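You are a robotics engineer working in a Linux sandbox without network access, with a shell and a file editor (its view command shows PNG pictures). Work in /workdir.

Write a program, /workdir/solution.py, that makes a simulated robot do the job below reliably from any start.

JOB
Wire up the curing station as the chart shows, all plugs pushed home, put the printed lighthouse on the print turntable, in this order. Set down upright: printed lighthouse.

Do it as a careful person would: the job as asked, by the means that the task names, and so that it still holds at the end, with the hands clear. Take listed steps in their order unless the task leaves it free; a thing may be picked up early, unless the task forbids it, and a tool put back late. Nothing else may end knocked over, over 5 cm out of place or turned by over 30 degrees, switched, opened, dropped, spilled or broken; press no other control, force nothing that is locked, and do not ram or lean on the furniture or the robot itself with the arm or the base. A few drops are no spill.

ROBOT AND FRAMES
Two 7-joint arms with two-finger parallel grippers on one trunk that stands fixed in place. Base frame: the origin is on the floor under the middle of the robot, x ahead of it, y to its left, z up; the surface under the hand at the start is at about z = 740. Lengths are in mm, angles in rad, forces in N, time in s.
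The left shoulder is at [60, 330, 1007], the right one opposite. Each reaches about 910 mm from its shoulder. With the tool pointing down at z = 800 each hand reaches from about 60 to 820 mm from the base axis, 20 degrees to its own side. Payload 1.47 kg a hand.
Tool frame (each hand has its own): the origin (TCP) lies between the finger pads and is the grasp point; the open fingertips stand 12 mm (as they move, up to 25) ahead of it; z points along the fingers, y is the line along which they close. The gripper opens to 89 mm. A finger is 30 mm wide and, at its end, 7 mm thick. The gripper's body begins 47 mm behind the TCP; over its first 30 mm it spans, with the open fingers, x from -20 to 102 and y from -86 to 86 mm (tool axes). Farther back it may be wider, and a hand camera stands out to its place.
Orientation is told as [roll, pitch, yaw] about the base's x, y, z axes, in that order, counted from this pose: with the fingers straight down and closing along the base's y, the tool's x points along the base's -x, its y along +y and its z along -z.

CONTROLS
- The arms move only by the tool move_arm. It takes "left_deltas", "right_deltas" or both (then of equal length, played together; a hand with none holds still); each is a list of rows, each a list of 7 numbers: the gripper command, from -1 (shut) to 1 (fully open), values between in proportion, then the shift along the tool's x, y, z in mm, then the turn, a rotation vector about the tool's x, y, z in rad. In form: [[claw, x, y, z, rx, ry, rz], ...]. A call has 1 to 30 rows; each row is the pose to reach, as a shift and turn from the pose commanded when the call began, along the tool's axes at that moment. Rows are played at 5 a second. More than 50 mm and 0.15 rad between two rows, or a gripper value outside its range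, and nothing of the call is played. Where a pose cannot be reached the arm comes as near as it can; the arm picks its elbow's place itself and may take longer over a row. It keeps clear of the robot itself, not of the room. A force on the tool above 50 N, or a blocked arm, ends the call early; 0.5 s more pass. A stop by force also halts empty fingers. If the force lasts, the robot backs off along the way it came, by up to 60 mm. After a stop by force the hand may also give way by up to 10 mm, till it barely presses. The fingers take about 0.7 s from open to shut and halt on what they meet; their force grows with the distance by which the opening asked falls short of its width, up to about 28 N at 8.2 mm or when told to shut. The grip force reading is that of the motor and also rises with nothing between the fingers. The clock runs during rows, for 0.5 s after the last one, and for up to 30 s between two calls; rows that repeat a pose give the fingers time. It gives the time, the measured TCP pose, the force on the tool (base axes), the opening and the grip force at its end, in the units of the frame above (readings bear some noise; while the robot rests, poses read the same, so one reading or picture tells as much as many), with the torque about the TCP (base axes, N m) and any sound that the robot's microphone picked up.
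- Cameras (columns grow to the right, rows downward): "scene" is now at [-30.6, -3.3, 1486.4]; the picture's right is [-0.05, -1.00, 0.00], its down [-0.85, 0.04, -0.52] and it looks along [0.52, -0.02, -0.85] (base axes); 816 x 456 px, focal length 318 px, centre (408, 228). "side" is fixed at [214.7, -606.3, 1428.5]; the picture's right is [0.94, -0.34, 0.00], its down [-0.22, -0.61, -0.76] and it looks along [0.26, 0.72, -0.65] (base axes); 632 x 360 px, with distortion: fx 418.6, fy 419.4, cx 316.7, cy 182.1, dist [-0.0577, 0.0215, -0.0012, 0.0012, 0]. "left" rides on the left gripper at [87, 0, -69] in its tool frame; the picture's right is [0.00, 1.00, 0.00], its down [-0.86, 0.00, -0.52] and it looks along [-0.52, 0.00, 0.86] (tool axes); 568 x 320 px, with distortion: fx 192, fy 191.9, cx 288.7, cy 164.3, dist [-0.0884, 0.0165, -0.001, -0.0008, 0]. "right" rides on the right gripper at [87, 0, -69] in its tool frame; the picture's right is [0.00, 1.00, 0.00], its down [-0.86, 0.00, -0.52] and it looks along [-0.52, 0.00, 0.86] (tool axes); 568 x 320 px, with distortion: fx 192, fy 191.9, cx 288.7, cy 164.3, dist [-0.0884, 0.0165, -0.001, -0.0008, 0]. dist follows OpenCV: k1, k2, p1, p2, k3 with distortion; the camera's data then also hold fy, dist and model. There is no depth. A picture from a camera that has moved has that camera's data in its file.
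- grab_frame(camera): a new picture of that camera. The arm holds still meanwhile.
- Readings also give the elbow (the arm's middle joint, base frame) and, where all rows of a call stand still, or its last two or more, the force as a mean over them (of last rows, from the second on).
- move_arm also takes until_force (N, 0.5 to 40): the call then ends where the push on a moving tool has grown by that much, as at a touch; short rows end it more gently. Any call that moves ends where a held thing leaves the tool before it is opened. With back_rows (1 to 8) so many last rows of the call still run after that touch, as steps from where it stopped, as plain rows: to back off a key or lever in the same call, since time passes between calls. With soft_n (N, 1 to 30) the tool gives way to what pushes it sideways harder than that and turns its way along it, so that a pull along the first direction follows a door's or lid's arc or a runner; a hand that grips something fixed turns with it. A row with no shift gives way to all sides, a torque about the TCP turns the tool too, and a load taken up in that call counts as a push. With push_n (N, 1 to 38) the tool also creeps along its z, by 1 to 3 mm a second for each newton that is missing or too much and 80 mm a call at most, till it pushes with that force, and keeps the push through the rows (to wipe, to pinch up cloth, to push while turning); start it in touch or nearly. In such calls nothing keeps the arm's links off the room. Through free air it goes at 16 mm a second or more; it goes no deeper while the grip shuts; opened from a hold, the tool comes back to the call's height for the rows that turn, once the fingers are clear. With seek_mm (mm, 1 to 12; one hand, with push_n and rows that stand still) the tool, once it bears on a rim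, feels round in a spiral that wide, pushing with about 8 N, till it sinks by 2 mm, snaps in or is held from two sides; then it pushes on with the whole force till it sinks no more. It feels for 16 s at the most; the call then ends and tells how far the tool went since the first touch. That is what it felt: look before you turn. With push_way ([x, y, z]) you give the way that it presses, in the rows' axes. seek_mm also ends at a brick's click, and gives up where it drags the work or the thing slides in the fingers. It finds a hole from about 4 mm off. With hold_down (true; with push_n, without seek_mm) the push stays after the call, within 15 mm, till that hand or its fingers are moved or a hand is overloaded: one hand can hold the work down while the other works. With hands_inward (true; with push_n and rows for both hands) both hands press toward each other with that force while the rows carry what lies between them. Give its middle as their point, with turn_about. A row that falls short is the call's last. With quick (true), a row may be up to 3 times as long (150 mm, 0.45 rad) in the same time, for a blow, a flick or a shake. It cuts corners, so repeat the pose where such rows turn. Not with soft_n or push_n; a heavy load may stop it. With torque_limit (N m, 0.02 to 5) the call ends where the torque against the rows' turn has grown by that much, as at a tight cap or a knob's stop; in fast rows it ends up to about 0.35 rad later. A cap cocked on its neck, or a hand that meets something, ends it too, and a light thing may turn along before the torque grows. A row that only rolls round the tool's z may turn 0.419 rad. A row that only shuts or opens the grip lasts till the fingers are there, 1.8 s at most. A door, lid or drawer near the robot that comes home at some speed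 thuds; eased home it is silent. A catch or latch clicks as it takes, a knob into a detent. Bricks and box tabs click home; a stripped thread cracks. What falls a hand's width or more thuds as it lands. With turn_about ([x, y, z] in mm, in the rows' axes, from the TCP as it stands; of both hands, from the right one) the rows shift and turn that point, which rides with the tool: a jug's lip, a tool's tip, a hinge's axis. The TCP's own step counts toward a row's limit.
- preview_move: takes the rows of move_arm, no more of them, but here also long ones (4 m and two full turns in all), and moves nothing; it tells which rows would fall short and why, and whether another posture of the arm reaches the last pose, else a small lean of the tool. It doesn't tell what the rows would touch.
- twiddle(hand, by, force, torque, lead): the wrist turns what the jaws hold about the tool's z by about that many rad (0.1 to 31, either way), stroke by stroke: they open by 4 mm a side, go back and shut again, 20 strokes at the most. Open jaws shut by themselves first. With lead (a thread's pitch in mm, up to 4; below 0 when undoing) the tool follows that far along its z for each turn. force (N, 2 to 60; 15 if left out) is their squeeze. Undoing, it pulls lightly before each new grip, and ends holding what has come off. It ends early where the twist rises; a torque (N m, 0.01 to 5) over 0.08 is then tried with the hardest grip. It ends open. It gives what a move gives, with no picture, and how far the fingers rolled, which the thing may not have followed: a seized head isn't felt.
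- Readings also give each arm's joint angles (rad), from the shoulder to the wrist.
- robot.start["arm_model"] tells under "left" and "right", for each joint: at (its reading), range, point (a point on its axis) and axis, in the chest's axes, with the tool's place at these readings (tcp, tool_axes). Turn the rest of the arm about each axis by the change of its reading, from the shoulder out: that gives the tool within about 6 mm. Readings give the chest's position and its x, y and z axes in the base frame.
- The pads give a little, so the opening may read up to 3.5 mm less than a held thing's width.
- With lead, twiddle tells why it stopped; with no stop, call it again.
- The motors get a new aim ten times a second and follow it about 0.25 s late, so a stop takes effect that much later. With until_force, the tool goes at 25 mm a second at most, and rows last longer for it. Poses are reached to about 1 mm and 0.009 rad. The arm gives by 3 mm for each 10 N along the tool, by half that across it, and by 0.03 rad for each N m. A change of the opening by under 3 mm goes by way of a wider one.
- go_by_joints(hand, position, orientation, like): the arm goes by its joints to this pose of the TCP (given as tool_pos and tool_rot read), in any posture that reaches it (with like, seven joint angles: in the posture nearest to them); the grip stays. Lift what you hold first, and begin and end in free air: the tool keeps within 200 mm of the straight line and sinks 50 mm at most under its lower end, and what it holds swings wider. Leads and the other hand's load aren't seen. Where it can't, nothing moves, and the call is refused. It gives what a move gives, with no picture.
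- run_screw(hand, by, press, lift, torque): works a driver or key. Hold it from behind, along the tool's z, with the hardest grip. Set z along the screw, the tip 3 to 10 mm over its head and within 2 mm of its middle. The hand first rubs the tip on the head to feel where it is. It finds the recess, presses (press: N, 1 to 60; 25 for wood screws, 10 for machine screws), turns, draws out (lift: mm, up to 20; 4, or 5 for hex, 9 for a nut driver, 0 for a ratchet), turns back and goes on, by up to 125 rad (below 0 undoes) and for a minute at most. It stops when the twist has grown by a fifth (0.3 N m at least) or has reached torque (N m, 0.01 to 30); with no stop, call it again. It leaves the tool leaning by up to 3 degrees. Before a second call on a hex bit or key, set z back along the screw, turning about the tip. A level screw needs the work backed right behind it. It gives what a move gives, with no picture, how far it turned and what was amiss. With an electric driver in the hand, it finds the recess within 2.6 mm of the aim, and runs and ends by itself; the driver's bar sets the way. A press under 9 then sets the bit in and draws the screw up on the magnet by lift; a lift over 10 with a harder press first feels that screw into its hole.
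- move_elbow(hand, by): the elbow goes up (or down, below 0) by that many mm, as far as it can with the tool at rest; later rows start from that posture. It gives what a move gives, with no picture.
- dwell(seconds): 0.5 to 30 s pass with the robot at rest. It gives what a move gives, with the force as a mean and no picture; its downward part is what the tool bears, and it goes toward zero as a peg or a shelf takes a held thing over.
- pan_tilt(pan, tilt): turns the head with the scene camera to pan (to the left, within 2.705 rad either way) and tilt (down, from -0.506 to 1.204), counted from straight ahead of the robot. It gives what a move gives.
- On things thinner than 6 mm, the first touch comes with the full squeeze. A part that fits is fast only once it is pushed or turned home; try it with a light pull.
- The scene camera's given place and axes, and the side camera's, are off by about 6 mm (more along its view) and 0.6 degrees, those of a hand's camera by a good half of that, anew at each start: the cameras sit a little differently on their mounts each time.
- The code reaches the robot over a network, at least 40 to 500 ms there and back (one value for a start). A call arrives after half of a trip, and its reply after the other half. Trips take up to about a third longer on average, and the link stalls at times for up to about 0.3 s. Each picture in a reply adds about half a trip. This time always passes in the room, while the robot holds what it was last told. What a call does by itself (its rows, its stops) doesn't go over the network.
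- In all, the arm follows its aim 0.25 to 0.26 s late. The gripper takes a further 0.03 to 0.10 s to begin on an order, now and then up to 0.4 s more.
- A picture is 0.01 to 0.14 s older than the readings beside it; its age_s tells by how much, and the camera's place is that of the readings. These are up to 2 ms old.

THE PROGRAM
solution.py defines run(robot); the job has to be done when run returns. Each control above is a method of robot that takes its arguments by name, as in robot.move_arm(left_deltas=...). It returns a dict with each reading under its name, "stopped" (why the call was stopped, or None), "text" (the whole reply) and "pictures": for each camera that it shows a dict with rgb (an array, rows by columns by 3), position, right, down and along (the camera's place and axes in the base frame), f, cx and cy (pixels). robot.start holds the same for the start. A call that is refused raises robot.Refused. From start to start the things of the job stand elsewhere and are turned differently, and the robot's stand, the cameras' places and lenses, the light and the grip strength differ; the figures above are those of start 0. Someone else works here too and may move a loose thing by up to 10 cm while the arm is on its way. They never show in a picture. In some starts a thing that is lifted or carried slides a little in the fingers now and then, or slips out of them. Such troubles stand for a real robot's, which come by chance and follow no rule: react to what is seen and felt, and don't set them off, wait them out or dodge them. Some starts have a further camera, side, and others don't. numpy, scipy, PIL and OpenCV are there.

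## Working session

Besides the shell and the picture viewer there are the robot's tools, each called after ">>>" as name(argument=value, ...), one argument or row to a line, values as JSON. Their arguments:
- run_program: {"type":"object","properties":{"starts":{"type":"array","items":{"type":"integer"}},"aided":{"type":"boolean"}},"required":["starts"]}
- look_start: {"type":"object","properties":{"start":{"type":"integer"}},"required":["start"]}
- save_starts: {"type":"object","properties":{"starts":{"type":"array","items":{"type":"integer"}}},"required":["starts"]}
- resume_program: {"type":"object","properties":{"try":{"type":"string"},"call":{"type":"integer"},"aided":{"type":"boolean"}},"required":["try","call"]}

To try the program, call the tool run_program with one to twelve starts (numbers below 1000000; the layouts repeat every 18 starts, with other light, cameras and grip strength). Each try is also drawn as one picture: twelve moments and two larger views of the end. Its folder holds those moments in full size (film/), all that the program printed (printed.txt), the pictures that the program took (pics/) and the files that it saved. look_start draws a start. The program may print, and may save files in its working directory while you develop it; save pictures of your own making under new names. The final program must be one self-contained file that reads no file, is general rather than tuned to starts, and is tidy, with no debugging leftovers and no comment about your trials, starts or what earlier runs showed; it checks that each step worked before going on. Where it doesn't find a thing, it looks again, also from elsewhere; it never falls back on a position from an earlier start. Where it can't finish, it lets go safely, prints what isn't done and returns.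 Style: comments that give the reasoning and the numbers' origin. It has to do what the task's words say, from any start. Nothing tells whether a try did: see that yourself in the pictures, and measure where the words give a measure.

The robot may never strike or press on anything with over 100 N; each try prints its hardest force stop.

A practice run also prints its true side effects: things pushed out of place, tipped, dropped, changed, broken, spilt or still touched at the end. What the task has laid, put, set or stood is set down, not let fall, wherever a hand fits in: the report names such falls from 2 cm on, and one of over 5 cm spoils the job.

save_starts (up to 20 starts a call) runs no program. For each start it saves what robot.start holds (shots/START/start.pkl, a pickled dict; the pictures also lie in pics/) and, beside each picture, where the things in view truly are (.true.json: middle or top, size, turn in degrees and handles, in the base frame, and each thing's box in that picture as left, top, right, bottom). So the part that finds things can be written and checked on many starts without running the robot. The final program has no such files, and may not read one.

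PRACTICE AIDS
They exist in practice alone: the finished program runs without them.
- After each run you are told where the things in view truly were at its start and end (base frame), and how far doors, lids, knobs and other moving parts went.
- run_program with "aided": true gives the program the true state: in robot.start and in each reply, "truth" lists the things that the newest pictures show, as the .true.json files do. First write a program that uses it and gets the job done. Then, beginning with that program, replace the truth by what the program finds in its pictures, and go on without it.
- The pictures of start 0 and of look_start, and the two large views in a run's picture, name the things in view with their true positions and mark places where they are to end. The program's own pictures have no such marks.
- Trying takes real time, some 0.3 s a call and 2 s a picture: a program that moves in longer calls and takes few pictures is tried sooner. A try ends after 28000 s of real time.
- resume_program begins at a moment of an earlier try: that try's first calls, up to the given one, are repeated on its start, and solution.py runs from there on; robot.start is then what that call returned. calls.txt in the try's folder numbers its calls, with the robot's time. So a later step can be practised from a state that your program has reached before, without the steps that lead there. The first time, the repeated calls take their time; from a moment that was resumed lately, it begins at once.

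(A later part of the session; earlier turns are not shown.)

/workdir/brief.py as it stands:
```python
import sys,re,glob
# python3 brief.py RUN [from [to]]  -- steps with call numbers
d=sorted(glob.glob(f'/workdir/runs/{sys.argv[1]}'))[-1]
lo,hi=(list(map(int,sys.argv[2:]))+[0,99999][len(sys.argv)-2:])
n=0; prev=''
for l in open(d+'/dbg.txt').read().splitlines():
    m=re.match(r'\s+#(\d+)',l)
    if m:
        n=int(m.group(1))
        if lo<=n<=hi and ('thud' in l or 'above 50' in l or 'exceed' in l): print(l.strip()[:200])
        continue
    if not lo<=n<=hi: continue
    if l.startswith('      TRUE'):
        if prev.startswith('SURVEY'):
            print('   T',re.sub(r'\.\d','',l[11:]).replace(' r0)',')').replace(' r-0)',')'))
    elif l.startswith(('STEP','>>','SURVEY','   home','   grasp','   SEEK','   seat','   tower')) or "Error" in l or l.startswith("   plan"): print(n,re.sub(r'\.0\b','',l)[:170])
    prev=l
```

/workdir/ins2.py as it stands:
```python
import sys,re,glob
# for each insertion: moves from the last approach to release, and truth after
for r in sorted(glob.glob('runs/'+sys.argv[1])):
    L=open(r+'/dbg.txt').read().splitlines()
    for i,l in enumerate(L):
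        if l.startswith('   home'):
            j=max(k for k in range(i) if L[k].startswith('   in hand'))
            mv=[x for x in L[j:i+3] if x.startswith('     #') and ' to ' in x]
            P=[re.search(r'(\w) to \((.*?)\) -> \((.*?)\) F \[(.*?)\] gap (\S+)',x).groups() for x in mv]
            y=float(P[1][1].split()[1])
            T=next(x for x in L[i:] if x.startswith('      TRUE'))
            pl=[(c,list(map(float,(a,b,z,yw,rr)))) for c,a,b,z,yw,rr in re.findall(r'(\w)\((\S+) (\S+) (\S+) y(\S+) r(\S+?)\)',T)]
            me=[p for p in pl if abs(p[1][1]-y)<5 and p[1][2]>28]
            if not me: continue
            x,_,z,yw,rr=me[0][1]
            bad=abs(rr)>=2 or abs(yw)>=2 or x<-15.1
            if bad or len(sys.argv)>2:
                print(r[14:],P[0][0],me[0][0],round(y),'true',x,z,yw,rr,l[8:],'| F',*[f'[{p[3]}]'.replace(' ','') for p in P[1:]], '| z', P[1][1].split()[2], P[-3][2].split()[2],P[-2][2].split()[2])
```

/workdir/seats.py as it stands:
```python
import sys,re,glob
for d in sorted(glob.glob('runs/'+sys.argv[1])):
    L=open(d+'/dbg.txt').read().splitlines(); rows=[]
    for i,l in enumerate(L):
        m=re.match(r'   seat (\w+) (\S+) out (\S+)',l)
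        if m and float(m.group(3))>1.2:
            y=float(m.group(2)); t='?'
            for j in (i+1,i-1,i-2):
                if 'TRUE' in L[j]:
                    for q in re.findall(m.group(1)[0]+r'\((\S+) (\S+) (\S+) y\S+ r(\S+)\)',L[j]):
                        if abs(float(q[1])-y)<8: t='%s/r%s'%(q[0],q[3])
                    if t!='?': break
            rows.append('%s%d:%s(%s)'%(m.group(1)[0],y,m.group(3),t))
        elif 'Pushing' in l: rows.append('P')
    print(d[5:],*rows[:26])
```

>>> run_program(
  starts=[207,208,210,213,200,204,209,211,212,214,215,202],
  aided=true,
)

```text
start 207: the program ran to its end; ended at 927 s after 411 calls; force stops 0; side effects: none; picture: runs/019_start207/film.png
truly, at the start (base frame, mm): red lead middle [259.0, 121.0, 743.0]; red plug middle [373.0, 161.0, 747.0], turned -86.0 degrees; red plug middle [377.0, 95.0, 747.0], turned -86.0 degrees; green lead middle [294.0, -128.0, 743.0]; green plug middle [413.0, -106.0, 747.0], turned -96.0 degrees; green plug middle [406.0, -172.0, 747.0], turned -96.0 degrees; blue lead middle [329.0, 296.0, 743.0]; blue plug middle [449.0, 284.0, 747.0], turned -112.0 degrees; blue plug middle [424.0, 222.0, 747.0], turned -112.0 degrees; yellow lead middle [309.0, -35.0, 743.0]; yellow plug middle [405.0, 38.0, 747.0], turned -68.0 degrees; yellow plug middle [429.0, -23.0, 747.0], turned -68.0 degrees; printed lighthouse middle [369.0, 384.0, 770.0], turned -177.0 degrees; print turntable top [576.0, -105.0, 816.0], turned -90.0 degrees; long mould wall middle [457.0, -395.0, 773.0], turned -90.0 degrees; long mould wall middle [411.0, -395.0, 773.0], turned -90.0 degrees
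truly, at the end (base frame, mm): red lead middle [416.0, 243.0, 757.0]; red plug middle [519.0, 355.0, 776.0], turned -90.0 degrees; red plug middle [519.0, 134.0, 775.0], turned -90.0 degrees; green lead middle [413.0, -6.0, 757.0]; green plug middle [519.0, 88.0, 776.0], turned -90.0 degrees; green plug middle [518.0, -105.0, 777.0], turned -90.0 degrees; blue lead middle [413.0, 138.0, 757.0]; blue plug middle [518.0, 235.0, 776.0], turned -90.0 degrees; blue plug middle [519.0, 42.0, 776.0], turned -90.0 degrees; yellow lead middle [417.0, -113.0, 756.0]; yellow plug middle [519.0, -4.0, 776.0], turned -90.0 degrees; yellow plug middle [519.0, -225.0, 776.0], turned -90.0 degrees; printed lighthouse middle [575.0, -106.0, 846.0], turned -177.0 degrees; print turntable top [576.0, -105.0, 816.0], turned -90.0 degrees; short mould wall middle [319.0, -395.0, 773.0], turned -90.0 degrees; short mould wall middle [365.0, -395.0, 773.0], turned -90.0 degrees
Pushing the red plug home again.
Pushing the yellow plug home again.
Done: all plugs are home, and the lighthouse stands on the turntable.
cpu 126 s, wall 25:00 +2222

start 208: the program ran to its end; ended at 845 s after 381 calls; force stops 0; side effects: none; picture: runs/019_start208/film.png
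truly, at the start (base frame, mm): red lead middle [427.0, 189.0, 743.0]; red plug middle [540.0, 148.0, 747.0], turned -125.0 degrees; red plug middle [502.0, 94.0, 747.0], turned -125.0 degrees; green lead middle [432.0, -220.0, 743.0]; green plug middle [538.0, -162.0, 747.0], turned -77.0 degrees; green plug middle [553.0, -227.0, 747.0], turned -77.0 degrees; blue lead middle [370.0, 226.0, 744.0]; blue plug middle [451.0, 316.0, 747.0], turned -58.0 degrees; blue plug middle [486.0, 259.0, 747.0], turned -57.0 degrees; yellow lead middle [488.0, 8.0, 743.0]; yellow plug middle [604.0, -23.0, 747.0], turned -121.0 degrees; yellow plug middle [571.0, -80.0, 747.0], turned -121.0 degrees; printed lighthouse middle [499.0, 387.0, 770.0], turned -158.0 degrees; print turntable top [676.0, -105.0, 816.0], turned -90.0 degrees; short mould wall middle [419.0, -395.0, 773.0], turned -90.0 degrees; short mould wall middle [465.0, -395.0, 773.0], turned -90.0 degrees
truly, at the end (base frame, mm): red lead middle [517.0, 243.0, 756.0]; red plug middle [619.0, 355.0, 776.0], turned -90.0 degrees; red plug middle [618.0, 134.0, 775.0], turned -90.0 degrees; green lead middle [513.0, -10.0, 758.0]; green plug middle [619.0, 88.0, 776.0], turned -90.0 degrees; green plug middle [619.0, -105.0, 776.0], turned -90.0 degrees; blue lead middle [513.0, 137.0, 757.0]; blue plug middle [619.0, 235.0, 776.0], turned -90.0 degrees; blue plug middle [619.0, 42.0, 776.0], turned -90.0 degrees; yellow lead middle [517.0, -113.0, 756.0]; yellow plug middle [619.0, -4.0, 776.0], turned -90.0 degrees; yellow plug middle [619.0, -225.0, 776.0], turned -90.0 degrees; printed lighthouse middle [677.0, -103.0, 846.0], turned -156.0 degrees; print turntable top [676.0, -105.0, 816.0], turned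 -90.0 degrees; short mould wall middle [419.0, -395.0, 773.0], turned -90.0 degrees; short mould wall middle [465.0, -395.0, 773.0], turned -90.0 degrees
Trying anew: the yellow plug is no longer where it was.
The green lead is caught.
Done: all plugs are home, and the lighthouse stands on the turntable.
cpu 124 s, wall 24:56 +1747

start 210: the program ran to its end; ended at 869 s after 393 calls; force stops 0; side effects: none; picture: runs/019_start210/film.png
truly, at the start (base frame, mm): red lead middle [416.0, 139.0, 744.0]; red plug middle [522.0, 195.0, 747.0], turned -75.0 degrees; red plug middle [537.0, 132.0, 747.0], turned -79.0 degrees; green lead middle [471.0, -97.0, 743.0]; green plug middle [591.0, -107.0, 747.0], turned -111.0 degrees; green plug middle [568.0, -169.0, 747.0], turned -111.0 degrees; blue lead middle [304.0, 246.0, 741.0]; blue plug middle [424.0, 261.0, 747.0], turned -99.0 degrees; blue plug middle [413.0, 196.0, 747.0], turned -99.0 degrees; yellow lead middle [432.0, 67.0, 744.0]; yellow plug middle [552.0, 75.0, 747.0], turned -100.0 degrees; yellow plug middle [539.0, 10.0, 747.0], turned -102.0 degrees; printed lighthouse middle [480.0, 423.0, 770.0], turned 152.0 degrees; print turntable top [675.0, -55.0, 816.0], turned -90.0 degrees; enamel pot middle [378.0, 580.0, 761.0], turned -90.0 degrees; red tape gun middle [562.0, 599.0, 769.0], turned 10.0 degrees
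truly, at the end (base frame, mm): red lead middle [516.0, 293.0, 758.0]; red plug middle [619.0, 405.0, 776.0], turned -90.0 degrees; red plug middle [618.0, 184.0, 777.0], turned -90.0 degrees; green lead middle [512.0, 40.0, 757.0]; green plug middle [618.0, 138.0, 775.0], turned -90.0 degrees; green plug middle [619.0, -55.0, 776.0], turned -90.0 degrees; blue lead middle [513.0, 187.0, 755.0]; blue plug middle [619.0, 285.0, 776.0], turned -90.0 degrees; blue plug middle [618.0, 92.0, 775.0], turned -90.0 degrees; yellow lead middle [517.0, -65.0, 760.0]; yellow plug middle [619.0, -175.0, 776.0], turned 90.0 degrees; yellow plug middle [619.0, 46.0, 776.0], turned 90.0 degrees; printed lighthouse middle [675.0, -56.0, 846.0], turned 98.0 degrees; print turntable top [675.0, -55.0, 816.0], turned -90.0 degrees; short mould wall middle [419.0, -345.0, 773.0], turned -90.0 degrees; short mould wall middle [465.0, -345.0, 773.0], turned -90.0 degrees
Trying anew: the lighthouse is no longer where it was.
Done: all plugs are home, and the lighthouse stands on the turntable.
cpu 130 s, wall 25:00 +1775

start 213: the program ran to its end; ended at 819 s after 332 calls; force stops 0; side effects: none; picture: runs/019_start213/film.png
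truly, at the start (base frame, mm): red lead middle [360.0, 147.0, 743.0]; red plug middle [479.0, 165.0, 747.0], turned -97.0 degrees; red plug middle [471.0, 100.0, 747.0], turned -97.0 degrees; green lead middle [329.0, -166.0, 743.0]; green plug middle [450.0, -163.0, 747.0], turned -105.0 degrees; green plug middle [433.0, -227.0, 747.0], turned -105.0 degrees; blue lead middle [358.0, 314.0, 743.0]; blue plug middle [479.0, 314.0, 747.0], turned -106.0 degrees; blue plug middle [461.0, 250.0, 747.0], turned -106.0 degrees; yellow lead middle [367.0, -20.0, 743.0]; yellow plug middle [487.0, -28.0, 747.0], turned -109.0 degrees; yellow plug middle [465.0, -90.0, 747.0], turned -109.0 degrees; printed lighthouse middle [344.0, 415.0, 770.0], turned -93.0 degrees; print turntable top [576.0, -105.0, 816.0], turned -90.0 degrees; wiring chart middle [773.0, -13.0, 873.0], turned -90.0 degrees; long mould wall middle [457.0, -395.0, 773.0], turned -90.0 degrees
truly, at the end (base frame, mm): red lead middle [417.0, 243.0, 758.0]; red plug middle [519.0, 355.0, 776.0], turned -90.0 degrees; red plug middle [519.0, 134.0, 776.0], turned -90.0 degrees; green lead middle [413.0, -6.0, 757.0]; green plug middle [519.0, 88.0, 776.0], turned -90.0 degrees; green plug middle [519.0, -105.0, 776.0], turned -90.0 degrees; blue lead middle [413.0, 140.0, 757.0]; blue plug middle [519.0, 235.0, 776.0], turned -90.0 degrees; blue plug middle [519.0, 42.0, 776.0], turned -90.0 degrees; yellow lead middle [417.0, -114.0, 756.0]; yellow plug middle [519.0, -4.0, 776.0], turned -90.0 degrees; yellow plug middle [519.0, -225.0, 776.0], turned -90.0 degrees; printed lighthouse middle [577.0, -105.0, 846.0], turned -145.0 degrees; print turntable top [576.0, -105.0, 816.0], turned -90.0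 degrees; short mould wall middle [319.0, -395.0, 773.0], turned -90.0 degrees; short mould wall middle [365.0, -395.0, 773.0], turned -90.0 degrees
Done: all plugs are home, and the lighthouse stands on the turntable.
cpu 105 s, wall 24:01 +1988

start 200: the program ran to its end; ended at 916 s after 389 calls; force stops 0; side effects: none; picture: runs/019_start200/film.png
truly, at the start (base frame, mm): red lead middle [469.0, 67.0, 743.0]; red plug middle [580.0, 114.0, 747.0], turned -83.0 degrees; red plug middle [588.0, 49.0, 747.0], turned -83.0 degrees; green lead middle [463.0, -260.0, 743.0]; green plug middle [569.0, -202.0, 747.0], turned -72.0 degrees; green plug middle [583.0, -266.0, 747.0], turned -78.0 degrees; blue lead middle [395.0, 233.0, 743.0]; blue plug middle [511.0, 199.0, 747.0], turned -122.0 degrees; blue plug middle [476.0, 143.0, 747.0], turned -122.0 degrees; yellow lead middle [509.0, -167.0, 743.0]; yellow plug middle [604.0, -94.0, 747.0], turned -67.0 degrees; yellow plug middle [629.0, -155.0, 747.0], turned -67.0 degrees; printed lighthouse middle [571.0, 321.0, 770.0], turned 19.0 degrees; print turntable top [725.0, -205.0, 816.0], turned -90.0 degrees; enamel pot middle [428.0, 430.0, 761.0], turned -90.0 degrees; red tape gun middle [612.0, 449.0, 769.0], turned 10.0 degrees
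truly, at the end (base frame, mm): red lead middle [567.0, 142.0, 757.0]; red plug middle [669.0, 255.0, 776.0], turned -90.0 degrees; red plug middle [669.0, 34.0, 776.0], turned -90.0 degrees; green lead middle [563.0, -109.0, 756.0]; green plug middle [669.0, -12.0, 776.0], turned -90.0 degrees; green plug middle [668.0, -205.0, 775.0], turned -90.0 degrees; blue lead middle [563.0, 40.0, 757.0]; blue plug middle [669.0, 135.0, 776.0], turned -90.0 degrees; blue plug middle [669.0, -58.0, 776.0], turned -90.0 degrees; yellow lead middle [567.0, -213.0, 757.0]; yellow plug middle [669.0, -104.0, 776.0], turned -90.0 degrees; yellow plug middle [669.0, -325.0, 776.0], turned -90.0 degrees; printed lighthouse middle [726.0, -205.0, 846.0], turned -31.0 degrees; print turntable top [725.0, -205.0, 816.0], turned -90.0 degrees; enamel pot middle [428.0, 430.0, 761.0], turned -90.0 degrees; enamel pot middle [423.0, 510.0, 761.0], turned -90.0 degrees
Pushing the green plug home again.
Done: all plugs are home, and the lighthouse stands on the turntable.
cpu 144 s, wall 25:42 +1822

start 204: the program ran to its end; ended at 819 s after 339 calls; force stops 0; side effects: none; picture: runs/019_start204/film.png
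truly, at the start (base frame, mm): red lead middle [464.0, 31.0, 748.0]; red plug middle [584.0, 8.0, 747.0], turned -120.0 degrees; red plug middle [550.0, -49.0, 747.0], turned -120.0 degrees; green lead middle [381.0, -331.0, 743.0]; green plug middle [488.0, -274.0, 747.0], turned -78.0 degrees; green plug middle [502.0, -339.0, 747.0], turned -78.0 degrees; blue lead middle [365.0, 49.0, 743.0]; blue plug middle [483.0, 76.0, 747.0], turned -93.0 degrees; blue plug middle [479.0, 10.0, 747.0], turned -93.0 degrees; yellow lead middle [411.0, -106.0, 743.0]; yellow plug middle [531.0, -97.0, 747.0], turned -101.0 degrees; yellow plug middle [518.0, -161.0, 747.0], turned -101.0 degrees; printed lighthouse middle [462.0, 244.0, 770.0], turned -30.0 degrees; print turntable top [676.0, -255.0, 816.0], turned -90.0 degrees; enamel pot middle [378.0, 380.0, 761.0], turned -90.0 degrees; red tape gun middle [562.0, 399.0, 769.0], turned 10.0 degrees
truly, at the end (base frame, mm): red lead middle [516.0, 90.0, 759.0]; red plug middle [619.0, 205.0, 776.0], turned -90.0 degrees; red plug middle [619.0, -16.0, 776.0], turned -90.0 degrees; green lead middle [513.0, -159.0, 757.0]; green plug middle [619.0, -62.0, 776.0], turned -90.0 degrees; green plug middle [619.0, -255.0, 776.0], turned -90.0 degrees; blue lead middle [513.0, -13.0, 756.0]; blue plug middle [619.0, 85.0, 776.0], turned -90.0 degrees; blue plug middle [619.0, -108.0, 776.0], turned -90.0 degrees; yellow lead middle [517.0, -263.0, 757.0]; yellow plug middle [619.0, -154.0, 776.0], turned -90.0 degrees; yellow plug middle [619.0, -375.0, 776.0], turned -90.0 degrees; printed lighthouse middle [677.0, -254.0, 846.0], turned -29.0 degrees; print turntable top [676.0, -255.0, 816.0], turned -90.0 degrees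; enamel pot middle [378.0, 380.0, 761.0], turned -90.0 degrees; enamel pot middle [373.0, 460.0, 761.0], turned -90.0 degrees
Done: all plugs are home, and the lighthouse stands on the turntable.
cpu 133 s, wall 24:02 +1701

start 209: the program ran to its end; ended at 762 s after 362 calls; force stops 0; side effects: none; picture: runs/019_start209/film.png
truly, at the start (base frame, mm): red lead middle [312.0, -28.0, 744.0]; red plug middle [429.0, 30.0, 747.0], turned -79.0 degrees; red plug middle [420.0, -38.0, 747.0], turned -69.0 degrees; green lead middle [264.0, -92.0, 745.0]; green plug middle [382.0, -119.0, 747.0], turned -119.0 degrees; green plug middle [349.0, -178.0, 747.0], turned -122.0 degrees; blue lead middle [353.0, 197.0, 743.0]; blue plug middle [457.0, 259.0, 747.0], turned -75.0 degrees; blue plug middle [473.0, 195.0, 747.0], turned -75.0 degrees; yellow lead middle [340.0, -92.0, 754.0]; yellow plug middle [451.0, -84.0, 749.0], turned -102.0 degrees; yellow plug middle [457.0, -134.0, 750.0], turned -106.0 degrees; printed lighthouse middle [390.0, 290.0, 770.0], turned -68.0 degrees; print turntable top [576.0, -205.0, 816.0], turned -90.0 degrees; red tape gun middle [462.0, 449.0, 769.0], turned 10.0 degrees; enamel pot middle [278.0, 430.0, 761.0], turned -90.0 degrees
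truly, at the end (base frame, mm): red lead middle [417.0, 144.0, 755.0]; red plug middle [519.0, 255.0, 776.0], turned -90.0 degrees; red plug middle [519.0, 34.0, 776.0], turned -90.0 degrees; green lead middle [413.0, -113.0, 761.0]; green plug middle [519.0, -205.0, 776.0], turned 154.0 degrees; green plug middle [519.0, -12.0, 776.0], turned 56.0 degrees; blue lead middle [413.0, 35.0, 757.0]; blue plug middle [519.0, 135.0, 776.0], turned -90.0 degrees; blue plug middle [519.0, -58.0, 776.0], turned -90.0 degrees; yellow lead middle [416.0, -211.0, 763.0]; yellow plug middle [519.0, -104.0, 776.0], turned -90.0 degrees; yellow plug middle [518.0, -325.0, 777.0], turned -90.0 degrees; printed lighthouse middle [576.0, -204.0, 846.0], turned -121.0 degrees; print turntable top [576.0, -205.0, 816.0], turned -90.0 degrees; short mould wall middle [319.0, -495.0, 773.0], turned -90.0 degrees; short mould wall middle [365.0, -495.0, 773.0], turned -90.0 degrees
Pushing the blue plug home again.
Done: all plugs are home, and the lighthouse stands on the turntable.
cpu 109 s, wall 24:01 +1680

start 211: the program ran to its end; ended at 932 s after 379 calls; force stops 0; side effects: none; picture: runs/019_start211/film.png
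truly, at the start (base frame, mm): red lead middle [352.0, -30.0, 743.0]; red plug middle [444.0, 48.0, 747.0], turned -65.0 degrees; red plug middle [471.0, -11.0, 747.0], turned -65.0 degrees; green lead middle [344.0, -249.0, 744.0]; green plug middle [464.0, -264.0, 747.0], turned -113.0 degrees; green plug middle [438.0, -325.0, 747.0], turned -113.0 degrees; blue lead middle [343.0, 157.0, 743.0]; blue plug middle [460.0, 185.0, 747.0], turned -92.0 degrees; blue plug middle [457.0, 119.0, 747.0], turned -92.0 degrees; yellow lead middle [393.0, -211.0, 743.0]; yellow plug middle [496.0, -147.0, 747.0], turned -76.0 degrees; yellow plug middle [513.0, -211.0, 747.0], turned -76.0 degrees; printed lighthouse middle [349.0, 69.0, 770.0], turned -111.0 degrees; print turntable top [576.0, -255.0, 816.0], turned -90.0 degrees; wiring chart middle [762.0, -37.0, 873.0], turned -91.0 degrees; long mould wall middle [411.0, -545.0, 773.0], turned -90.0 degrees
truly, at the end (base frame, mm): red lead middle [417.0, 93.0, 757.0]; red plug middle [518.0, 205.0, 777.0], turned -90.0 degrees; red plug middle [519.0, -16.0, 776.0], turned -90.0 degrees; green lead middle [413.0, -156.0, 756.0]; green plug middle [519.0, -62.0, 776.0], turned -90.0 degrees; green plug middle [519.0, -255.0, 776.0], turned -90.0 degrees; blue lead middle [412.0, -10.0, 758.0]; blue plug middle [519.0, 85.0, 776.0], turned -90.0 degrees; blue plug middle [519.0, -108.0, 776.0], turned -90.0 degrees; yellow lead middle [417.0, -266.0, 756.0]; yellow plug middle [519.0, -154.0, 776.0], turned -90.0 degrees; yellow plug middle [519.0, -375.0, 776.0], turned -90.0 degrees; printed lighthouse middle [574.0, -254.0, 846.0], turned -164.0 degrees; print turntable top [576.0, -255.0, 816.0], turned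 -90.0 degrees; enamel pot middle [278.0, 380.0, 761.0], turned -90.0 degrees; enamel pot middle [273.0, 460.0, 761.0], turned -90.0 degrees
Pushing the green plug home again.
Trying anew: the hand met something beside the lighthouse.
Done: all plugs are home, and the lighthouse stands on the turntable.
cpu 105 s, wall 24:59 +2020

start 212: the program ran to its end; ended at 812 s after 338 calls; force stops 0; side effects: none; picture: runs/019_start212/film.png
truly, at the start (base frame, mm): red lead middle [349.0, 6.0, 743.0]; red plug middle [465.0, 40.0, 747.0], turned -89.0 degrees; red plug middle [466.0, -26.0, 747.0], turned -89.0 degrees; green lead middle [348.0, -214.0, 743.0]; green plug middle [465.0, -243.0, 747.0], turned -120.0 degrees; green plug middle [432.0, -300.0, 747.0], turned -120.0 degrees; blue lead middle [359.0, 117.0, 743.0]; blue plug middle [432.0, 213.0, 747.0], turned -53.0 degrees; blue plug middle [471.0, 160.0, 747.0], turned -53.0 degrees; yellow lead middle [321.0, -92.0, 743.0]; yellow plug middle [439.0, -120.0, 747.0], turned -119.0 degrees; yellow plug middle [406.0, -178.0, 747.0], turned -119.0 degrees; printed lighthouse middle [429.0, 286.0, 770.0], turned -128.0 degrees; print turntable top [576.0, -205.0, 816.0], turned -90.0 degrees; long mould wall middle [411.0, -495.0, 773.0], turned -90.0 degrees; long mould wall middle [457.0, -495.0, 773.0], turned -90.0 degrees
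truly, at the end (base frame, mm): red lead middle [416.0, 145.0, 761.0]; red plug middle [519.0, 255.0, 776.0], turned -90.0 degrees; red plug middle [519.0, 34.0, 776.0], turned 43.0 degrees; green lead middle [413.0, -106.0, 756.0]; green plug middle [519.0, -12.0, 776.0], turned -90.0 degrees; green plug middle [519.0, -205.0, 776.0], turned -90.0 degrees; blue lead middle [413.0, 41.0, 756.0]; blue plug middle [519.0, 135.0, 776.0], turned -90.0 degrees; blue plug middle [519.0, -58.0, 776.0], turned -90.0 degrees; yellow lead middle [417.0, -213.0, 756.0]; yellow plug middle [519.0, -104.0, 776.0], turned -90.0 degrees; yellow plug middle [519.0, -325.0, 776.0], turned -90.0 degrees; printed lighthouse middle [576.0, -205.0, 846.0], turned 179.0 degrees; print turntable top [576.0, -205.0, 816.0], turned -90.0 degrees; short mould wall middle [319.0, -495.0, 773.0], turned -90.0 degrees; short mould wall middle [365.0, -495.0, 773.0], turned -90.0 degrees
Done: all plugs are home, and the lighthouse stands on the turntable.
cpu 121 s, wall 25:40 +2082

start 214: the program ran to its end; ended at 672 s after 328 calls; force stops 0; side effects: none; picture: runs/019_start214/film.png
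truly, at the start (base frame, mm): red lead middle [494.0, 86.0, 744.0]; red plug middle [619.0, 89.0, 747.0], turned -104.0 degrees; red plug middle [594.0, 26.0, 747.0], turned -101.0 degrees; green lead middle [508.0, -291.0, 743.0]; green plug middle [627.0, -275.0, 747.0], turned -98.0 degrees; green plug middle [618.0, -340.0, 747.0], turned -98.0 degrees; blue lead middle [482.0, 124.0, 744.0]; blue plug middle [573.0, 202.0, 747.0], turned -65.0 degrees; blue plug middle [602.0, 143.0, 747.0], turned -67.0 degrees; yellow lead middle [459.0, -109.0, 743.0]; yellow plug middle [579.0, -116.0, 747.0], turned -109.0 degrees; yellow plug middle [558.0, -178.0, 747.0], turned -109.0 degrees; printed lighthouse middle [610.0, 309.0, 770.0], turned -7.0 degrees; print turntable top [726.0, -205.0, 816.0], turned -90.0 degrees; short mould wall middle [469.0, -495.0, 773.0], turned -90.0 degrees; short mould wall middle [515.0, -495.0, 773.0], turned -90.0 degrees
truly, at the end (base frame, mm): red lead middle [567.0, 143.0, 756.0]; red plug middle [668.0, 255.0, 775.0], turned -90.0 degrees; red plug middle [668.0, 34.0, 777.0], turned -90.0 degrees; green lead middle [562.0, -106.0, 757.0]; green plug middle [669.0, -12.0, 775.0], turned -90.0 degrees; green plug middle [669.0, -205.0, 775.0], turned -90.0 degrees; blue lead middle [563.0, 37.0, 757.0]; blue plug middle [669.0, 135.0, 776.0], turned -90.0 degrees; blue plug middle [669.0, -58.0, 776.0], turned -90.0 degrees; yellow lead middle [567.0, -213.0, 756.0]; yellow plug middle [669.0, -104.0, 776.0], turned -90.0 degrees; yellow plug middle [669.0, -325.0, 776.0], turned -90.0 degrees; printed lighthouse middle [726.0, -205.0, 846.0], turned -53.0 degrees; print turntable top [726.0, -205.0, 816.0], turned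 -90.0 degrees; enamel pot middle [428.0, 430.0, 761.0], turned -90.0 degrees; enamel pot middle [423.0, 510.0, 761.0], turned -90.0 degrees
Pushing the yellow plug home again.
Done: all plugs are home, and the lighthouse stands on the turntable.
cpu 94 s, wall 24:01 +1452

start 215: the program ran to its end; ended at 795 s after 348 calls; force stops 0; side effects: none; picture: runs/019_start215/film.png
truly, at the start (base frame, mm): red lead middle [352.0, -14.0, 744.0]; red plug middle [442.0, 66.0, 747.0], turned -66.0 degrees; red plug middle [472.0, 6.0, 747.0], turned -65.0 degrees; green lead middle [321.0, -231.0, 743.0]; green plug middle [441.0, -229.0, 747.0], turned -105.0 degrees; green plug middle [424.0, -293.0, 747.0], turned -105.0 degrees; blue lead middle [331.0, 218.0, 743.0]; blue plug middle [456.0, 239.0, 747.0], turned -117.0 degrees; blue plug middle [426.0, 180.0, 747.0], turned -117.0 degrees; yellow lead middle [353.0, -67.0, 744.0]; yellow plug middle [474.0, -58.0, 747.0], turned -102.0 degrees; yellow plug middle [460.0, -121.0, 747.0], turned -97.0 degrees; printed lighthouse middle [275.0, 253.0, 770.0], turned 103.0 degrees; print turntable top [576.0, -205.0, 816.0], turned -90.0 degrees; long mould wall middle [411.0, -495.0, 773.0], turned -90.0 degrees; short mould wall middle [365.0, -495.0, 773.0], turned -90.0 degrees
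truly, at the end (base frame, mm): red lead middle [417.0, 143.0, 756.0]; red plug middle [519.0, 255.0, 776.0], turned -90.0 degrees; red plug middle [519.0, 34.0, 776.0], turned -90.0 degrees; green lead middle [413.0, -109.0, 758.0]; green plug middle [519.0, -12.0, 776.0], turned -90.0 degrees; green plug middle [519.0, -205.0, 776.0], turned -90.0 degrees; blue lead middle [424.0, 27.0, 772.0]; blue plug middle [519.0, 135.0, 776.0], turned 90.0 degrees; blue plug middle [518.0, -58.0, 777.0], turned -150.0 degrees; yellow lead middle [417.0, -216.0, 760.0]; yellow plug middle [519.0, -325.0, 776.0], turned 90.0 degrees; yellow plug middle [519.0, -104.0, 776.0], turned 90.0 degrees; printed lighthouse middle [574.0, -205.0, 846.0], turned 48.0 degrees; print turntable top [576.0, -205.0, 816.0], turned -90.0 degrees; short mould wall middle [319.0, -495.0, 773.0], turned -90.0 degrees; short mould wall middle [365.0, -495.0, 773.0], turned -90.0 degrees
Done: all plugs are home, and the lighthouse stands on the turntable.
cpu 131 s, wall 25:44 +2328

start 202: the program ran to its end; ended at 832 s after 361 calls; force stops 0; side effects: none; picture: runs/019_start202/film.png
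truly, at the start (base frame, mm): red lead middle [311.0, 103.0, 743.0]; red plug middle [429.0, 80.0, 747.0], turned -117.0 degrees; red plug middle [400.0, 21.0, 747.0], turned -117.0 degrees; green lead middle [346.0, -202.0, 743.0]; green plug middle [449.0, -141.0, 747.0], turned -75.0 degrees; green plug middle [466.0, -205.0, 747.0], turned -75.0 degrees; blue lead middle [388.0, 304.0, 743.0]; blue plug middle [503.0, 267.0, 747.0], turned -123.0 degrees; blue plug middle [467.0, 212.0, 747.0], turned -123.0 degrees; yellow lead middle [348.0, 6.0, 743.0]; yellow plug middle [469.0, -21.0, 747.0], turned -126.0 degrees; yellow plug middle [430.0, -74.0, 747.0], turned -126.0 degrees; printed lighthouse middle [380.0, 169.0, 770.0], turned -149.0 degrees; print turntable top [576.0, -155.0, 816.0], turned -90.0 degrees; red tape gun middle [462.0, 499.0, 769.0], turned 10.0 degrees; enamel pot middle [278.0, 480.0, 761.0], turned -90.0 degrees
truly, at the end (base frame, mm): red lead middle [417.0, 193.0, 757.0]; red plug middle [519.0, 305.0, 776.0], turned -90.0 degrees; red plug middle [519.0, 84.0, 776.0], turned -90.0 degrees; green lead middle [413.0, -56.0, 757.0]; green plug middle [519.0, 38.0, 776.0], turned -89.0 degrees; green plug middle [519.0, -155.0, 776.0], turned -90.0 degrees; blue lead middle [413.0, 86.0, 758.0]; blue plug middle [518.0, 185.0, 777.0], turned -90.0 degrees; blue plug middle [519.0, -8.0, 776.0], turned -90.0 degrees; yellow lead middle [418.0, -170.0, 757.0]; yellow plug middle [519.0, -54.0, 776.0], turned -90.0 degrees; yellow plug middle [519.0, -275.0, 776.0], turned -90.0 degrees; printed lighthouse middle [577.0, -153.0, 846.0], turned 158.0 degrees; print turntable top [576.0, -155.0, 816.0], turned -90.0 degrees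; short mould wall middle [319.0, -445.0, 773.0], turned -90.0 degrees; short mould wall middle [365.0, -445.0, 773.0], turned -90.0 degrees
Done: all plugs are home, and the lighthouse stands on the turntable.
cpu 121 s, wall 25:44 +2114
```

View /workdir/runs/019_start215/film.png

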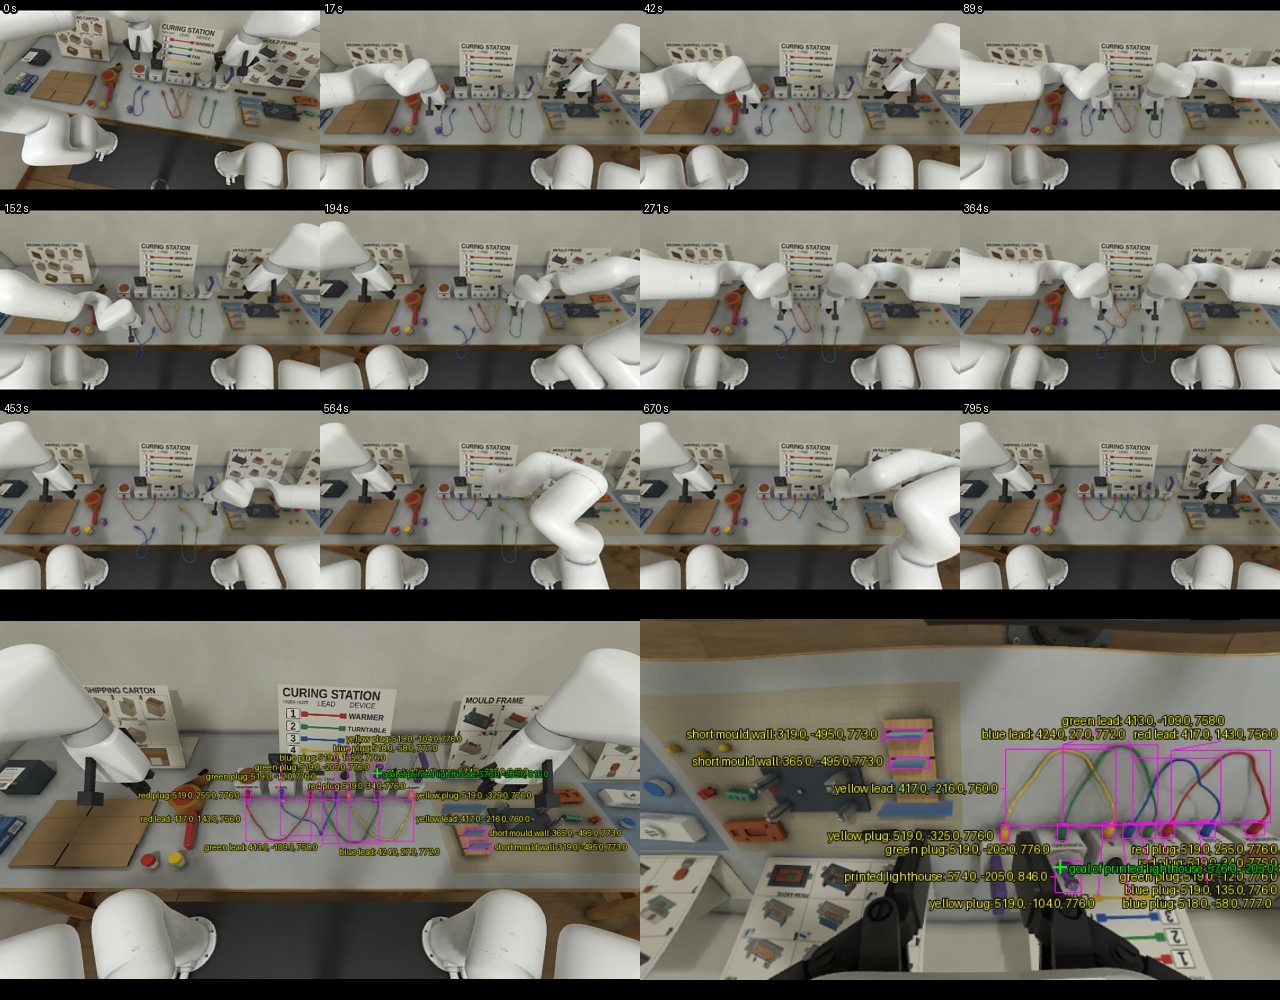

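```bash
cd /workdir && cp -r src old/src_019; grep -B9 -A12 "^>> Trying anew: the hand met" runs/019_start211/dbg.txt | cut -c1-200; python3 seats.py '019_*'; python3 ins2.py '019_*' | cut -c1-230 | grep -v "true -1[34]\.. [0-9.]* -*1[0-9][0-9]"
```

```text
     #349 t865 r to (-203.5 -314.2 300.0 y-0 r0) -> (-204.1 -314.3 301.1 y-0 r0) F [-0.3, -0.4, -0.1] gap 0.0   
     #350 t866 r to (-203.6 -315.3 310.0 y-0 r-0) -> (-204.2 -315.7 311.3 y-0 r0) F [0.8, -0.7, -0.6] gap 0.0   
   POSTURE right [0.166, 0.26, 0.817, 1.655, -0.197, 1.316, -2.124] None
   preview every row is in reach
HAUL right (-198.9 388.5 45.0 y0 r7) (42.5 -170.0 121.0 y0 r7)
     #353 t874 r to (-198.9 388.5 140.0 y0 r7) -> (-198.2 393.0 136.2 y-0 r7) F [0.0, 0.4, 0.3] gap 47.5   
     #354 t876 r to (-198.9 388.5 100.0 y0 r7) -> (-199.2 385.9 104.2 y-0 r7) F [0.9, -0.3, -0.2] gap 47.5 {'until_force': 3.0}  
     #355 t878 r to (-199.2 385.9 104.2 y-0 r7) -> (-199.2 386.0 104.7 y-0 r7) F [-0.6, -0.1, -0.3] gap 47.5   
     #356 t880 r to (-199.2 386.0 159.7 y-0 r7) -> (-200.4 386.8 159.7 y-0 r7) F [0.7, 0.3, 0.2] gap 47.5   
>> Trying anew: the hand met something beside the lighthouse.
     #357 t884 l to (-230.0 380.0 185.0 y0 r0) -> (-229.9 382.2 184.0 y-0 r0) F [-0.5, -0.5, -0.7] gap 0.0   
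     #358 PIC left
   tower [((-199.2 388.2 -0.0 y0 r90), 0.89)]
      TRUE p(-199.2 388.7 30.0 y-100 r90)
     #359 t887 r to (-203.6 -315.3 310.0 y-0 r-0) -> (-203.1 -317.1 310.4 y-0 r0) F [-0.6, -0.2, 0.2] gap 47.5   
     #360 t888 r to (-203.1 -317.1 300.0 y-0 r0) -> (-202.9 -317.8 301.2 y-0 r0) F [0.0, 0.2, 0.4] gap 47.5   
     #361 t889 r to (-203.6 -315.3 310.0 y-0 r-0) -> (-203.2 -314.4 311.3 y-0 r0) F [0.1, -0.1, 0.2] gap 47.5   
   POSTURE right [0.154, 0.262, 0.829, 1.656, -0.199, 1.314, -2.126] None
   preview every row is in reach
HAUL right (-199.2 388.2 45.0 y67 r17) (42.5 -170.0 121.0 y8 r17)
     #364 t896 r to (-199.2 388.2 140.0 y67 r17) -> (-199.5 389.4 140.0 y66 r17) F [0.2, -0.4, -0.1] gap 47.5   
     #365 t899 r to (-199.2 388.2 100.0 y67 r17) -> (-198.4 388.1 101.4 y66 r17) F [-0.4, 0.2, -0.1] gap 47.5 {'until_force': 3.0}  
019_start200 g-170:3.08(?) P g-170:2.28(-15.4/r-2)
019_start202 g-170:1.38(-14.7/r0) y-290:1.3(-14.8/r0)
019_start204
019_start207 b170:1.23(-15.8/r-1) r69:1.34(-15.5/r-2) y-69:1.3(-15.2/r-3) r69:1.77(?) P y-69:2.13(?) P b170:1.32(-15.8/r-1)
019_start208 y-290:1.3(-14.0/r0)
019_start209 b-23:1.21(?) P r290:1.64(-12.5/r-1)
019_start210
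019_start211 g-170:2.49(-14.3/r-2) g-170:2.0(?) P g-170:1.58(-14.3/r-1)
019_start212 g-170:1.47(-14.5/r0)
019_start213
019_start214 y-290:2.65(?) P r290:1.87(-15.0/r-2) g-170:1.87(-14.9/r-2)
019_start215
200 r g -170 true -15.4 35.9 0.0 -3.0 True depth 2.6 | F [0.5,1.9,-0.4] [-1.4,2.7,-0.7] [-0.9,1.9,-2.6] [-2.4,1.2,-1.0] [-3.7,0.0,-10.7] [-8.7,-1.4,-5.7] [-10.2,-2.8,-3.5] [-13.3,-1.5,-1.0] [-7.7,0.3,-4.0] [-14.5,-2.5,0.8] [-4.0,1
202 l b 169 true -15.7 37.3 -0.0 2.0 True depth 0.5 | F [3.8,-1.2,-0.6] [-6.9,2.4,3.6] [-9.1,1.8,5.6] [-9.2,-0.5,2.8] [-7.9,0.0,-0.6] [-9.7,0.6,1.1] [-6.3,-1.6,-0.9] [-4.7,-2.2,-1.7] [-3.0,0.3,-3.3] [-4.2,0.4,-0.2] [-0.1,0.2,0.0] 
207 r y -69 true -15.2 34.6 0.0 -3.0 True depth 1.8 | F [-0.8,-0.9,-0.4] [-9.2,0.0,1.5] [-8.3,-0.9,1.8] [-9.7,-0.4,0.1] [-5.6,-0.1,-0.5] [-5.4,0.6,-0.2] [-3.0,1.5,-0.9] [0.2,-0.7,-0.4] [0.7,1.2,0.0] | z 56.7 56.2 57.4
207 r g -170 true -15.0 36.6 0.0 3.0 True depth 0.6 | F [-0.4,2.4,0.2] [-10.0,-0.8,5.6] [-9.6,0.3,3.5] [-9.9,-0.6,3.3] [-8.4,0.6,0.9] [-10.9,0.2,2.1] [-3.7,2.3,-4.3] [-5.1,1.0,-1.0] [-3.0,0.5,-1.6] [-4.2,0.6,0.0] [0.1,0.1,-0.7] [-
207 l b 170 true -15.8 35.6 0.0 -2.0 True depth 1.2 | F [-0.8,0.1,-0.5] [-10.8,1.2,5.5] [-8.6,0.5,0.9] [-10.1,0.3,1.7] [-11.0,0.7,2.2] [-11.5,-0.6,2.2] [-3.5,-0.5,-4.7] [-4.6,-0.1,-1.6] [-5.1,-1.4,-1.5] [-1.0,-1.2,-4.7] [-7.3,1.0,
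207 l r 69 true -15.5 34.6 0.0 -2.0 True depth 1.1 | F [-1.9,1.2,-0.4] [-7.7,-0.8,0.8] [-10.1,-0.3,2.3] [-9.7,-0.1,1.9] [-9.8,1.7,3.4] [-10.9,-1.0,-0.3] [-4.8,-0.7,-1.7] [-2.5,-0.7,-2.4] [-2.7,0.2,-3.4] [-6.3,0.1,0.2] [-3.8,0.0,-0
208 l r 68 true -15.0 35.4 -0.0 -2.0 True depth 0.6 | F [-0.7,0.4,1.3] [-10.0,1.9,1.3] [-10.4,1.6,1.1] [-10.1,-0.2,2.1] [-10.1,-0.6,1.4] [-3.5,-0.4,-1.3] [-0.4,0.3,0.0] [-0.6,-0.4,0.8] | z 56.9 56.8 56.9
209 r g -171 true -14.1 37.0 -99.0 2.0 True depth 0.6 | F [-0.6,-1.2,1.1] [-9.3,-3.2,1.2] [-9.3,-2.1,1.7] [-9.2,-1.3,0.3] [-11.7,-0.4,1.2] [-4.1,1.5,-1.8] [-4.4,1.0,0.6] [0.3,0.2,0.3] [-0.3,-0.2,0.5] | z 56.0 56.4 56.4
209 r y -292 true -15.5 37.0 -0.0 4.0 True depth -1.6 | F [-1.7,0.9,0.6] [-11.3,-2.6,5.9] [-10.8,-1.5,3.0] [-6.5,0.3,-0.6] [-8.4,0.5,1.1] [-13.3,0.7,0.6] [-4.2,-0.8,-1.9] [-4.4,-0.4,-0.9] [0.6,-1.0,0.5] [-0.9,0.2,0.4] | z 58.3 59.
210 l b -23 true -14.1 36.3 -0.0 -3.0 True depth 0.8 | F [-0.3,0.1,-0.8] [-9.7,3.6,2.5] [-11.6,3.0,3.9] [-10.1,2.6,1.5] [-9.2,0.0,2.1] [-8.6,0.0,0.2] [-3.8,-1.0,-2.3] [-4.3,-2.3,-1.7] [0.0,-3.5,-3.9] [-5.5,1.4,1.9] [-4.9,0.2,0.6] 
210 l r 69 true -13.9 38.3 -0.0 3.0 True depth 0.9 | F [-2.0,0.0,2.4] [-1.5,0.0,2.6] [0.2,-2.5,-0.7] [-2.6,-0.7,0.7] [-2.4,-1.5,0.1] [-9.1,2.7,4.5] [-9.4,0.7,2.4] [-9.2,1.2,1.7] [-12.2,0.5,1.4] [-5.4,-2.0,-1.8] [-2.7,-0.4,-1.2] [-
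210 l g 23 true -14.0 36.3 -0.0 -2.0 True depth 1.2 | F [-0.7,-0.1,-0.1] [-9.5,1.7,4.6] [-10.7,-0.6,3.4] [-7.1,-0.5,-0.6] [-13.5,1.4,3.4] [-9.6,-0.1,0.2] [-3.4,-1.2,-4.3] [-4.3,0.1,-1.5] [-3.7,-2.0,-0.8] [-2.9,-2.7,-1.3] [-5.2,-0.
211 r g -170 true -14.3 35.0 -0.0 -2.0 True depth 1.5 | F [-0.4,-0.1,0.8] [-9.9,-1.6,3.8] [-8.7,-1.1,2.0] [-10.7,-1.2,2.4] [-8.5,-0.2,-0.2] [-9.2,0.0,-0.9] [-5.1,2.0,-2.3] [-5.2,-1.0,-2.7] [-2.6,1.3,-1.6] [-7.6,-0.2,1.5] [-1.2,2.3
211 l r 289 true -14.4 37.0 -0.0 2.0 True depth -0.2 | F [2.5,-1.2,1.9] [0.3,-2.6,-0.1] [-2.2,-0.8,1.4] [-0.9,-1.5,0.0] [-9.4,0.4,5.1] [-10.1,1.3,3.9] [-9.8,1.2,2.0] [-11.0,-0.6,2.6] [-7.7,-0.9,-1.7] [-5.3,1.1,-2.2] [-2.7,-1.1,-2.
214 l r 68 true -15.4 37.4 -0.0 2.0 True depth 1.0 | F [3.1,-0.9,0.3] [-1.5,-1.3,1.3] [-0.8,-1.3,0.6] [-10.3,2.6,4.3] [-12.6,3.7,4.7] [-11.4,1.2,3.3] [-6.5,-1.2,0.2] [-12.3,1.2,3.2] [0.0,-3.7,-3.8] [-6.1,0.0,-0.7] [-4.8,-1.1,-1.6]
214 l r 289 true -15.0 35.4 -0.0 -2.0 True depth 0.2 | F [-1.3,-0.6,-0.4] [-10.7,1.0,4.1] [-11.9,0.2,2.7] [-9.2,-0.6,0.5] [-11.3,-0.4,1.1] [-2.6,-0.5,-3.8] [-3.4,-0.1,-1.8] [-4.0,-0.4,-2.4] [-2.6,-0.5,-2.3] [-4.3,-0.6,-0.4] [0.3,0
214 r g 23 true -14.5 35.4 -0.0 -2.0 True depth 1.4 | F [-0.8,-0.4,-0.4] [-9.0,-1.1,3.6] [-14.1,-2.3,4.1] [-8.0,-1.4,1.9] [-10.6,-1.0,1.1] [-2.7,1.6,-2.5] [-2.0,1.1,-1.1] [-0.2,0.2,0.5] [-0.2,0.0,-0.3] | z 56.5 56.3 58.5
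214 r g -170 true -14.9 35.4 -0.0 -2.0 True depth 1.5 | F [-1.2,-0.4,0.3] [-8.6,0.0,2.2] [-11.7,-0.2,2.4] [-11.9,0.6,3.2] [-10.2,0.7,1.4] [-2.9,0.7,-0.9] [-0.6,-0.2,0.5] [-0.1,-0.4,0.6] | z 56.2 56.3 58.5
215 r b -24 true -15.3 37.1 -61.0 3.0 True depth 0.8 | F [-1.8,-0.7,2.8] [-2.2,1.8,-0.9] [-0.7,0.8,0.7] [-0.2,0.9,-0.2] [-13.6,-3.2,8.0] [-4.7,0.7,0.6] [-12.2,-1.0,1.9] [-9.8,-1.0,0.0] [-4.2,1.2,-1.7] [-2.2,2.1,-2.8] [-5.5,0.3,1.0
```

```bash
cd /workdir && python3 brief.py 019_start208 | grep -v "tower \[\|seat \|grasp" | cut -c1-180 | awk '/no longer|caught/{for(i=1;i<=5;i++)print b[(NR+i-1)%5]; print; c=3; next} c>0{print;c--} {b[NR%5]=$0}'; grep -B3 -A3 "lead is caught" runs/019_start208/dbg.txt | cut -c1-220;  grep -h "slip " runs/01[5679]_*/dbg.txt | sed 's/.*slip (\([^ ]*\) .*) /\1 /' | awk '{n++; if($1>1.5||$1<-1.5||$2<0.75) print} END{print n}' | tr '\n' ';'; grep -c "" runs/019_*/surveys.pkl >/dev/null; for r in runs/019_*; do echo -n "$(grep -c ^SURVEY $r/dbg.txt)/$(grep -c ^STEP $r/dbg.txt) "; done; grep -h "thud\|crack" runs/019_*/dbg.txt | cut -c1-200
```

```text
208    home True depth -0.4
215 SURVEY filled [-69, -23, 69, 170, 290] under {'rb': [23]}
   T r(-13 289 36 y-0) r(-15 68 35 y-0 r-2) g(-239 -138 7 y21) g(-234 -218 8 y-0 r2) b(-13 169 36 y-0 r1) b(-14 -23 36 y-0) y(-14 -69 36 y-0) y(-70 -151 7 y-11)
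215    plan 4 yR gR gL
215 STEP right yR (-94.5 -119.6 33.7 y-17 r-6) cost 1+0.2 covered [] 
218 >> Trying anew: the yellow plug is no longer where it was.
223 SURVEY filled [-69, -23, 69, 170, 290] under {'rb': [23]}
   T r(-13 289 36 y-0) r(-15 68 35 y-0 r-2) g(-239 -138 7 y21) g(-234 -218 8 y-0 r2) b(-13 169 36 y-0 r1) b(-14 -23 36 y-0) y(-14 -69 36 y-0) y(-70 -151 7 y-11)
223    plan 4.6 gL^(-235,-120) yR gR
208    home True depth -0.4
223 SURVEY filled [-69, -23, 69, 170, 290] under {'rb': [23]}
   T r(-13 289 36 y-0) r(-15 68 35 y-0 r-2) g(-239 -138 7 y21) g(-234 -218 8 y-0 r2) b(-13 169 36 y-0 r1) b(-14 -23 36 y-0) y(-14 -69 36 y-0) y(-70 -151 7 y-11)
223    plan 4.6 gL^(-235,-120) yR gR
223 STEP left gL^(-235,-120) (-238.1 -137.5 7.2 y21 r-0) cost 2.3+0.1 covered [] 
234 >> The green lead is caught.
244 SURVEY filled [-69, -23, 69, 170, 290] under {'rb': [23]}
   T r(-13 289 36 y-0) r(-15 68 35 y-0 r-2) g(-239 -137 7 y15) g(-226 -217 7 y-10 r1) b(-13 169 36 y-0 r1) b(-14 -23 36 y-0) y(-14 -69 36 y-0) y(-70 -151 7 y-11)
244    plan 3.9 yR gR gL
     #232 t570 l to (-247.6 -140.5 51.6 y22 r7) -> (-247.9 -140.0 51.9 y22 r7) F [0.2, -0.3, -0.8] gap 14.3   
     #233 t580 l to (-207.1 -121.5 417.2 y0 r28) -> (-225.2 -178.3 270.2 y11 r13) F [0.1, -1.7, -0.3] gap 14.3 {'until_force': 4.0}  {'left hand out of reach, approached as far as the arm can': 'row 11 (row 11: joint 1 a
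     #234 t595 l to (-59.5 23.0 56.4 y0 r7) -> (-241.0 -37.3 32.4 y11 r-8) F [0.7, 0.6, 0.5] gap 14.3 {'until_force': 4.0} stopped in row 16 (left hand): the force on the tool changed by as much as  
>> The green lead is caught.
     #235 t598 l to (-246.8 -140.6 49.7 y22 r7) -> (-248.4 -139.7 48.4 y22 r7) F [0.5, -0.1, -0.2] gap 14.3   
     #236 t600 l to (-246.8 -140.6 24.7 y22 r7) -> (-247.4 -141.2 27.3 y22 r7) F [1.0, 0.4, 1.1] gap 14.3 {'until_force': 3.0} stopped in row 6 (left hand): the force on the tool changed by as much as w 
     #237 t601 l to (-247.4 -141.2 27.3 y22 r7) -> (-247.4 -141.2 27.3 y22 r7) F [-1.5, 0.1, -1.0] gap 45.0   
1.8 0.93;2.5 0.85;1.6 0.94;1.6 0.89;1.9 0.89;-2.2 0.96;1.6 0.8;1.7 0.78;-1.8 0.93;1.7 0.83;-1.9 0.87;1.6 0.89;1.6 0.9;2.1 0.95;-1.9 0.94;1.9 0.96;2.0 0.89;2.7 0.78;-1.8 0.91;2.2 0.94;1.8 0.81;255;12/10 12/10 12/10 12/9 13/11 11/9 12/10 12/9 12/10 11/9 10/8 12/10 
```

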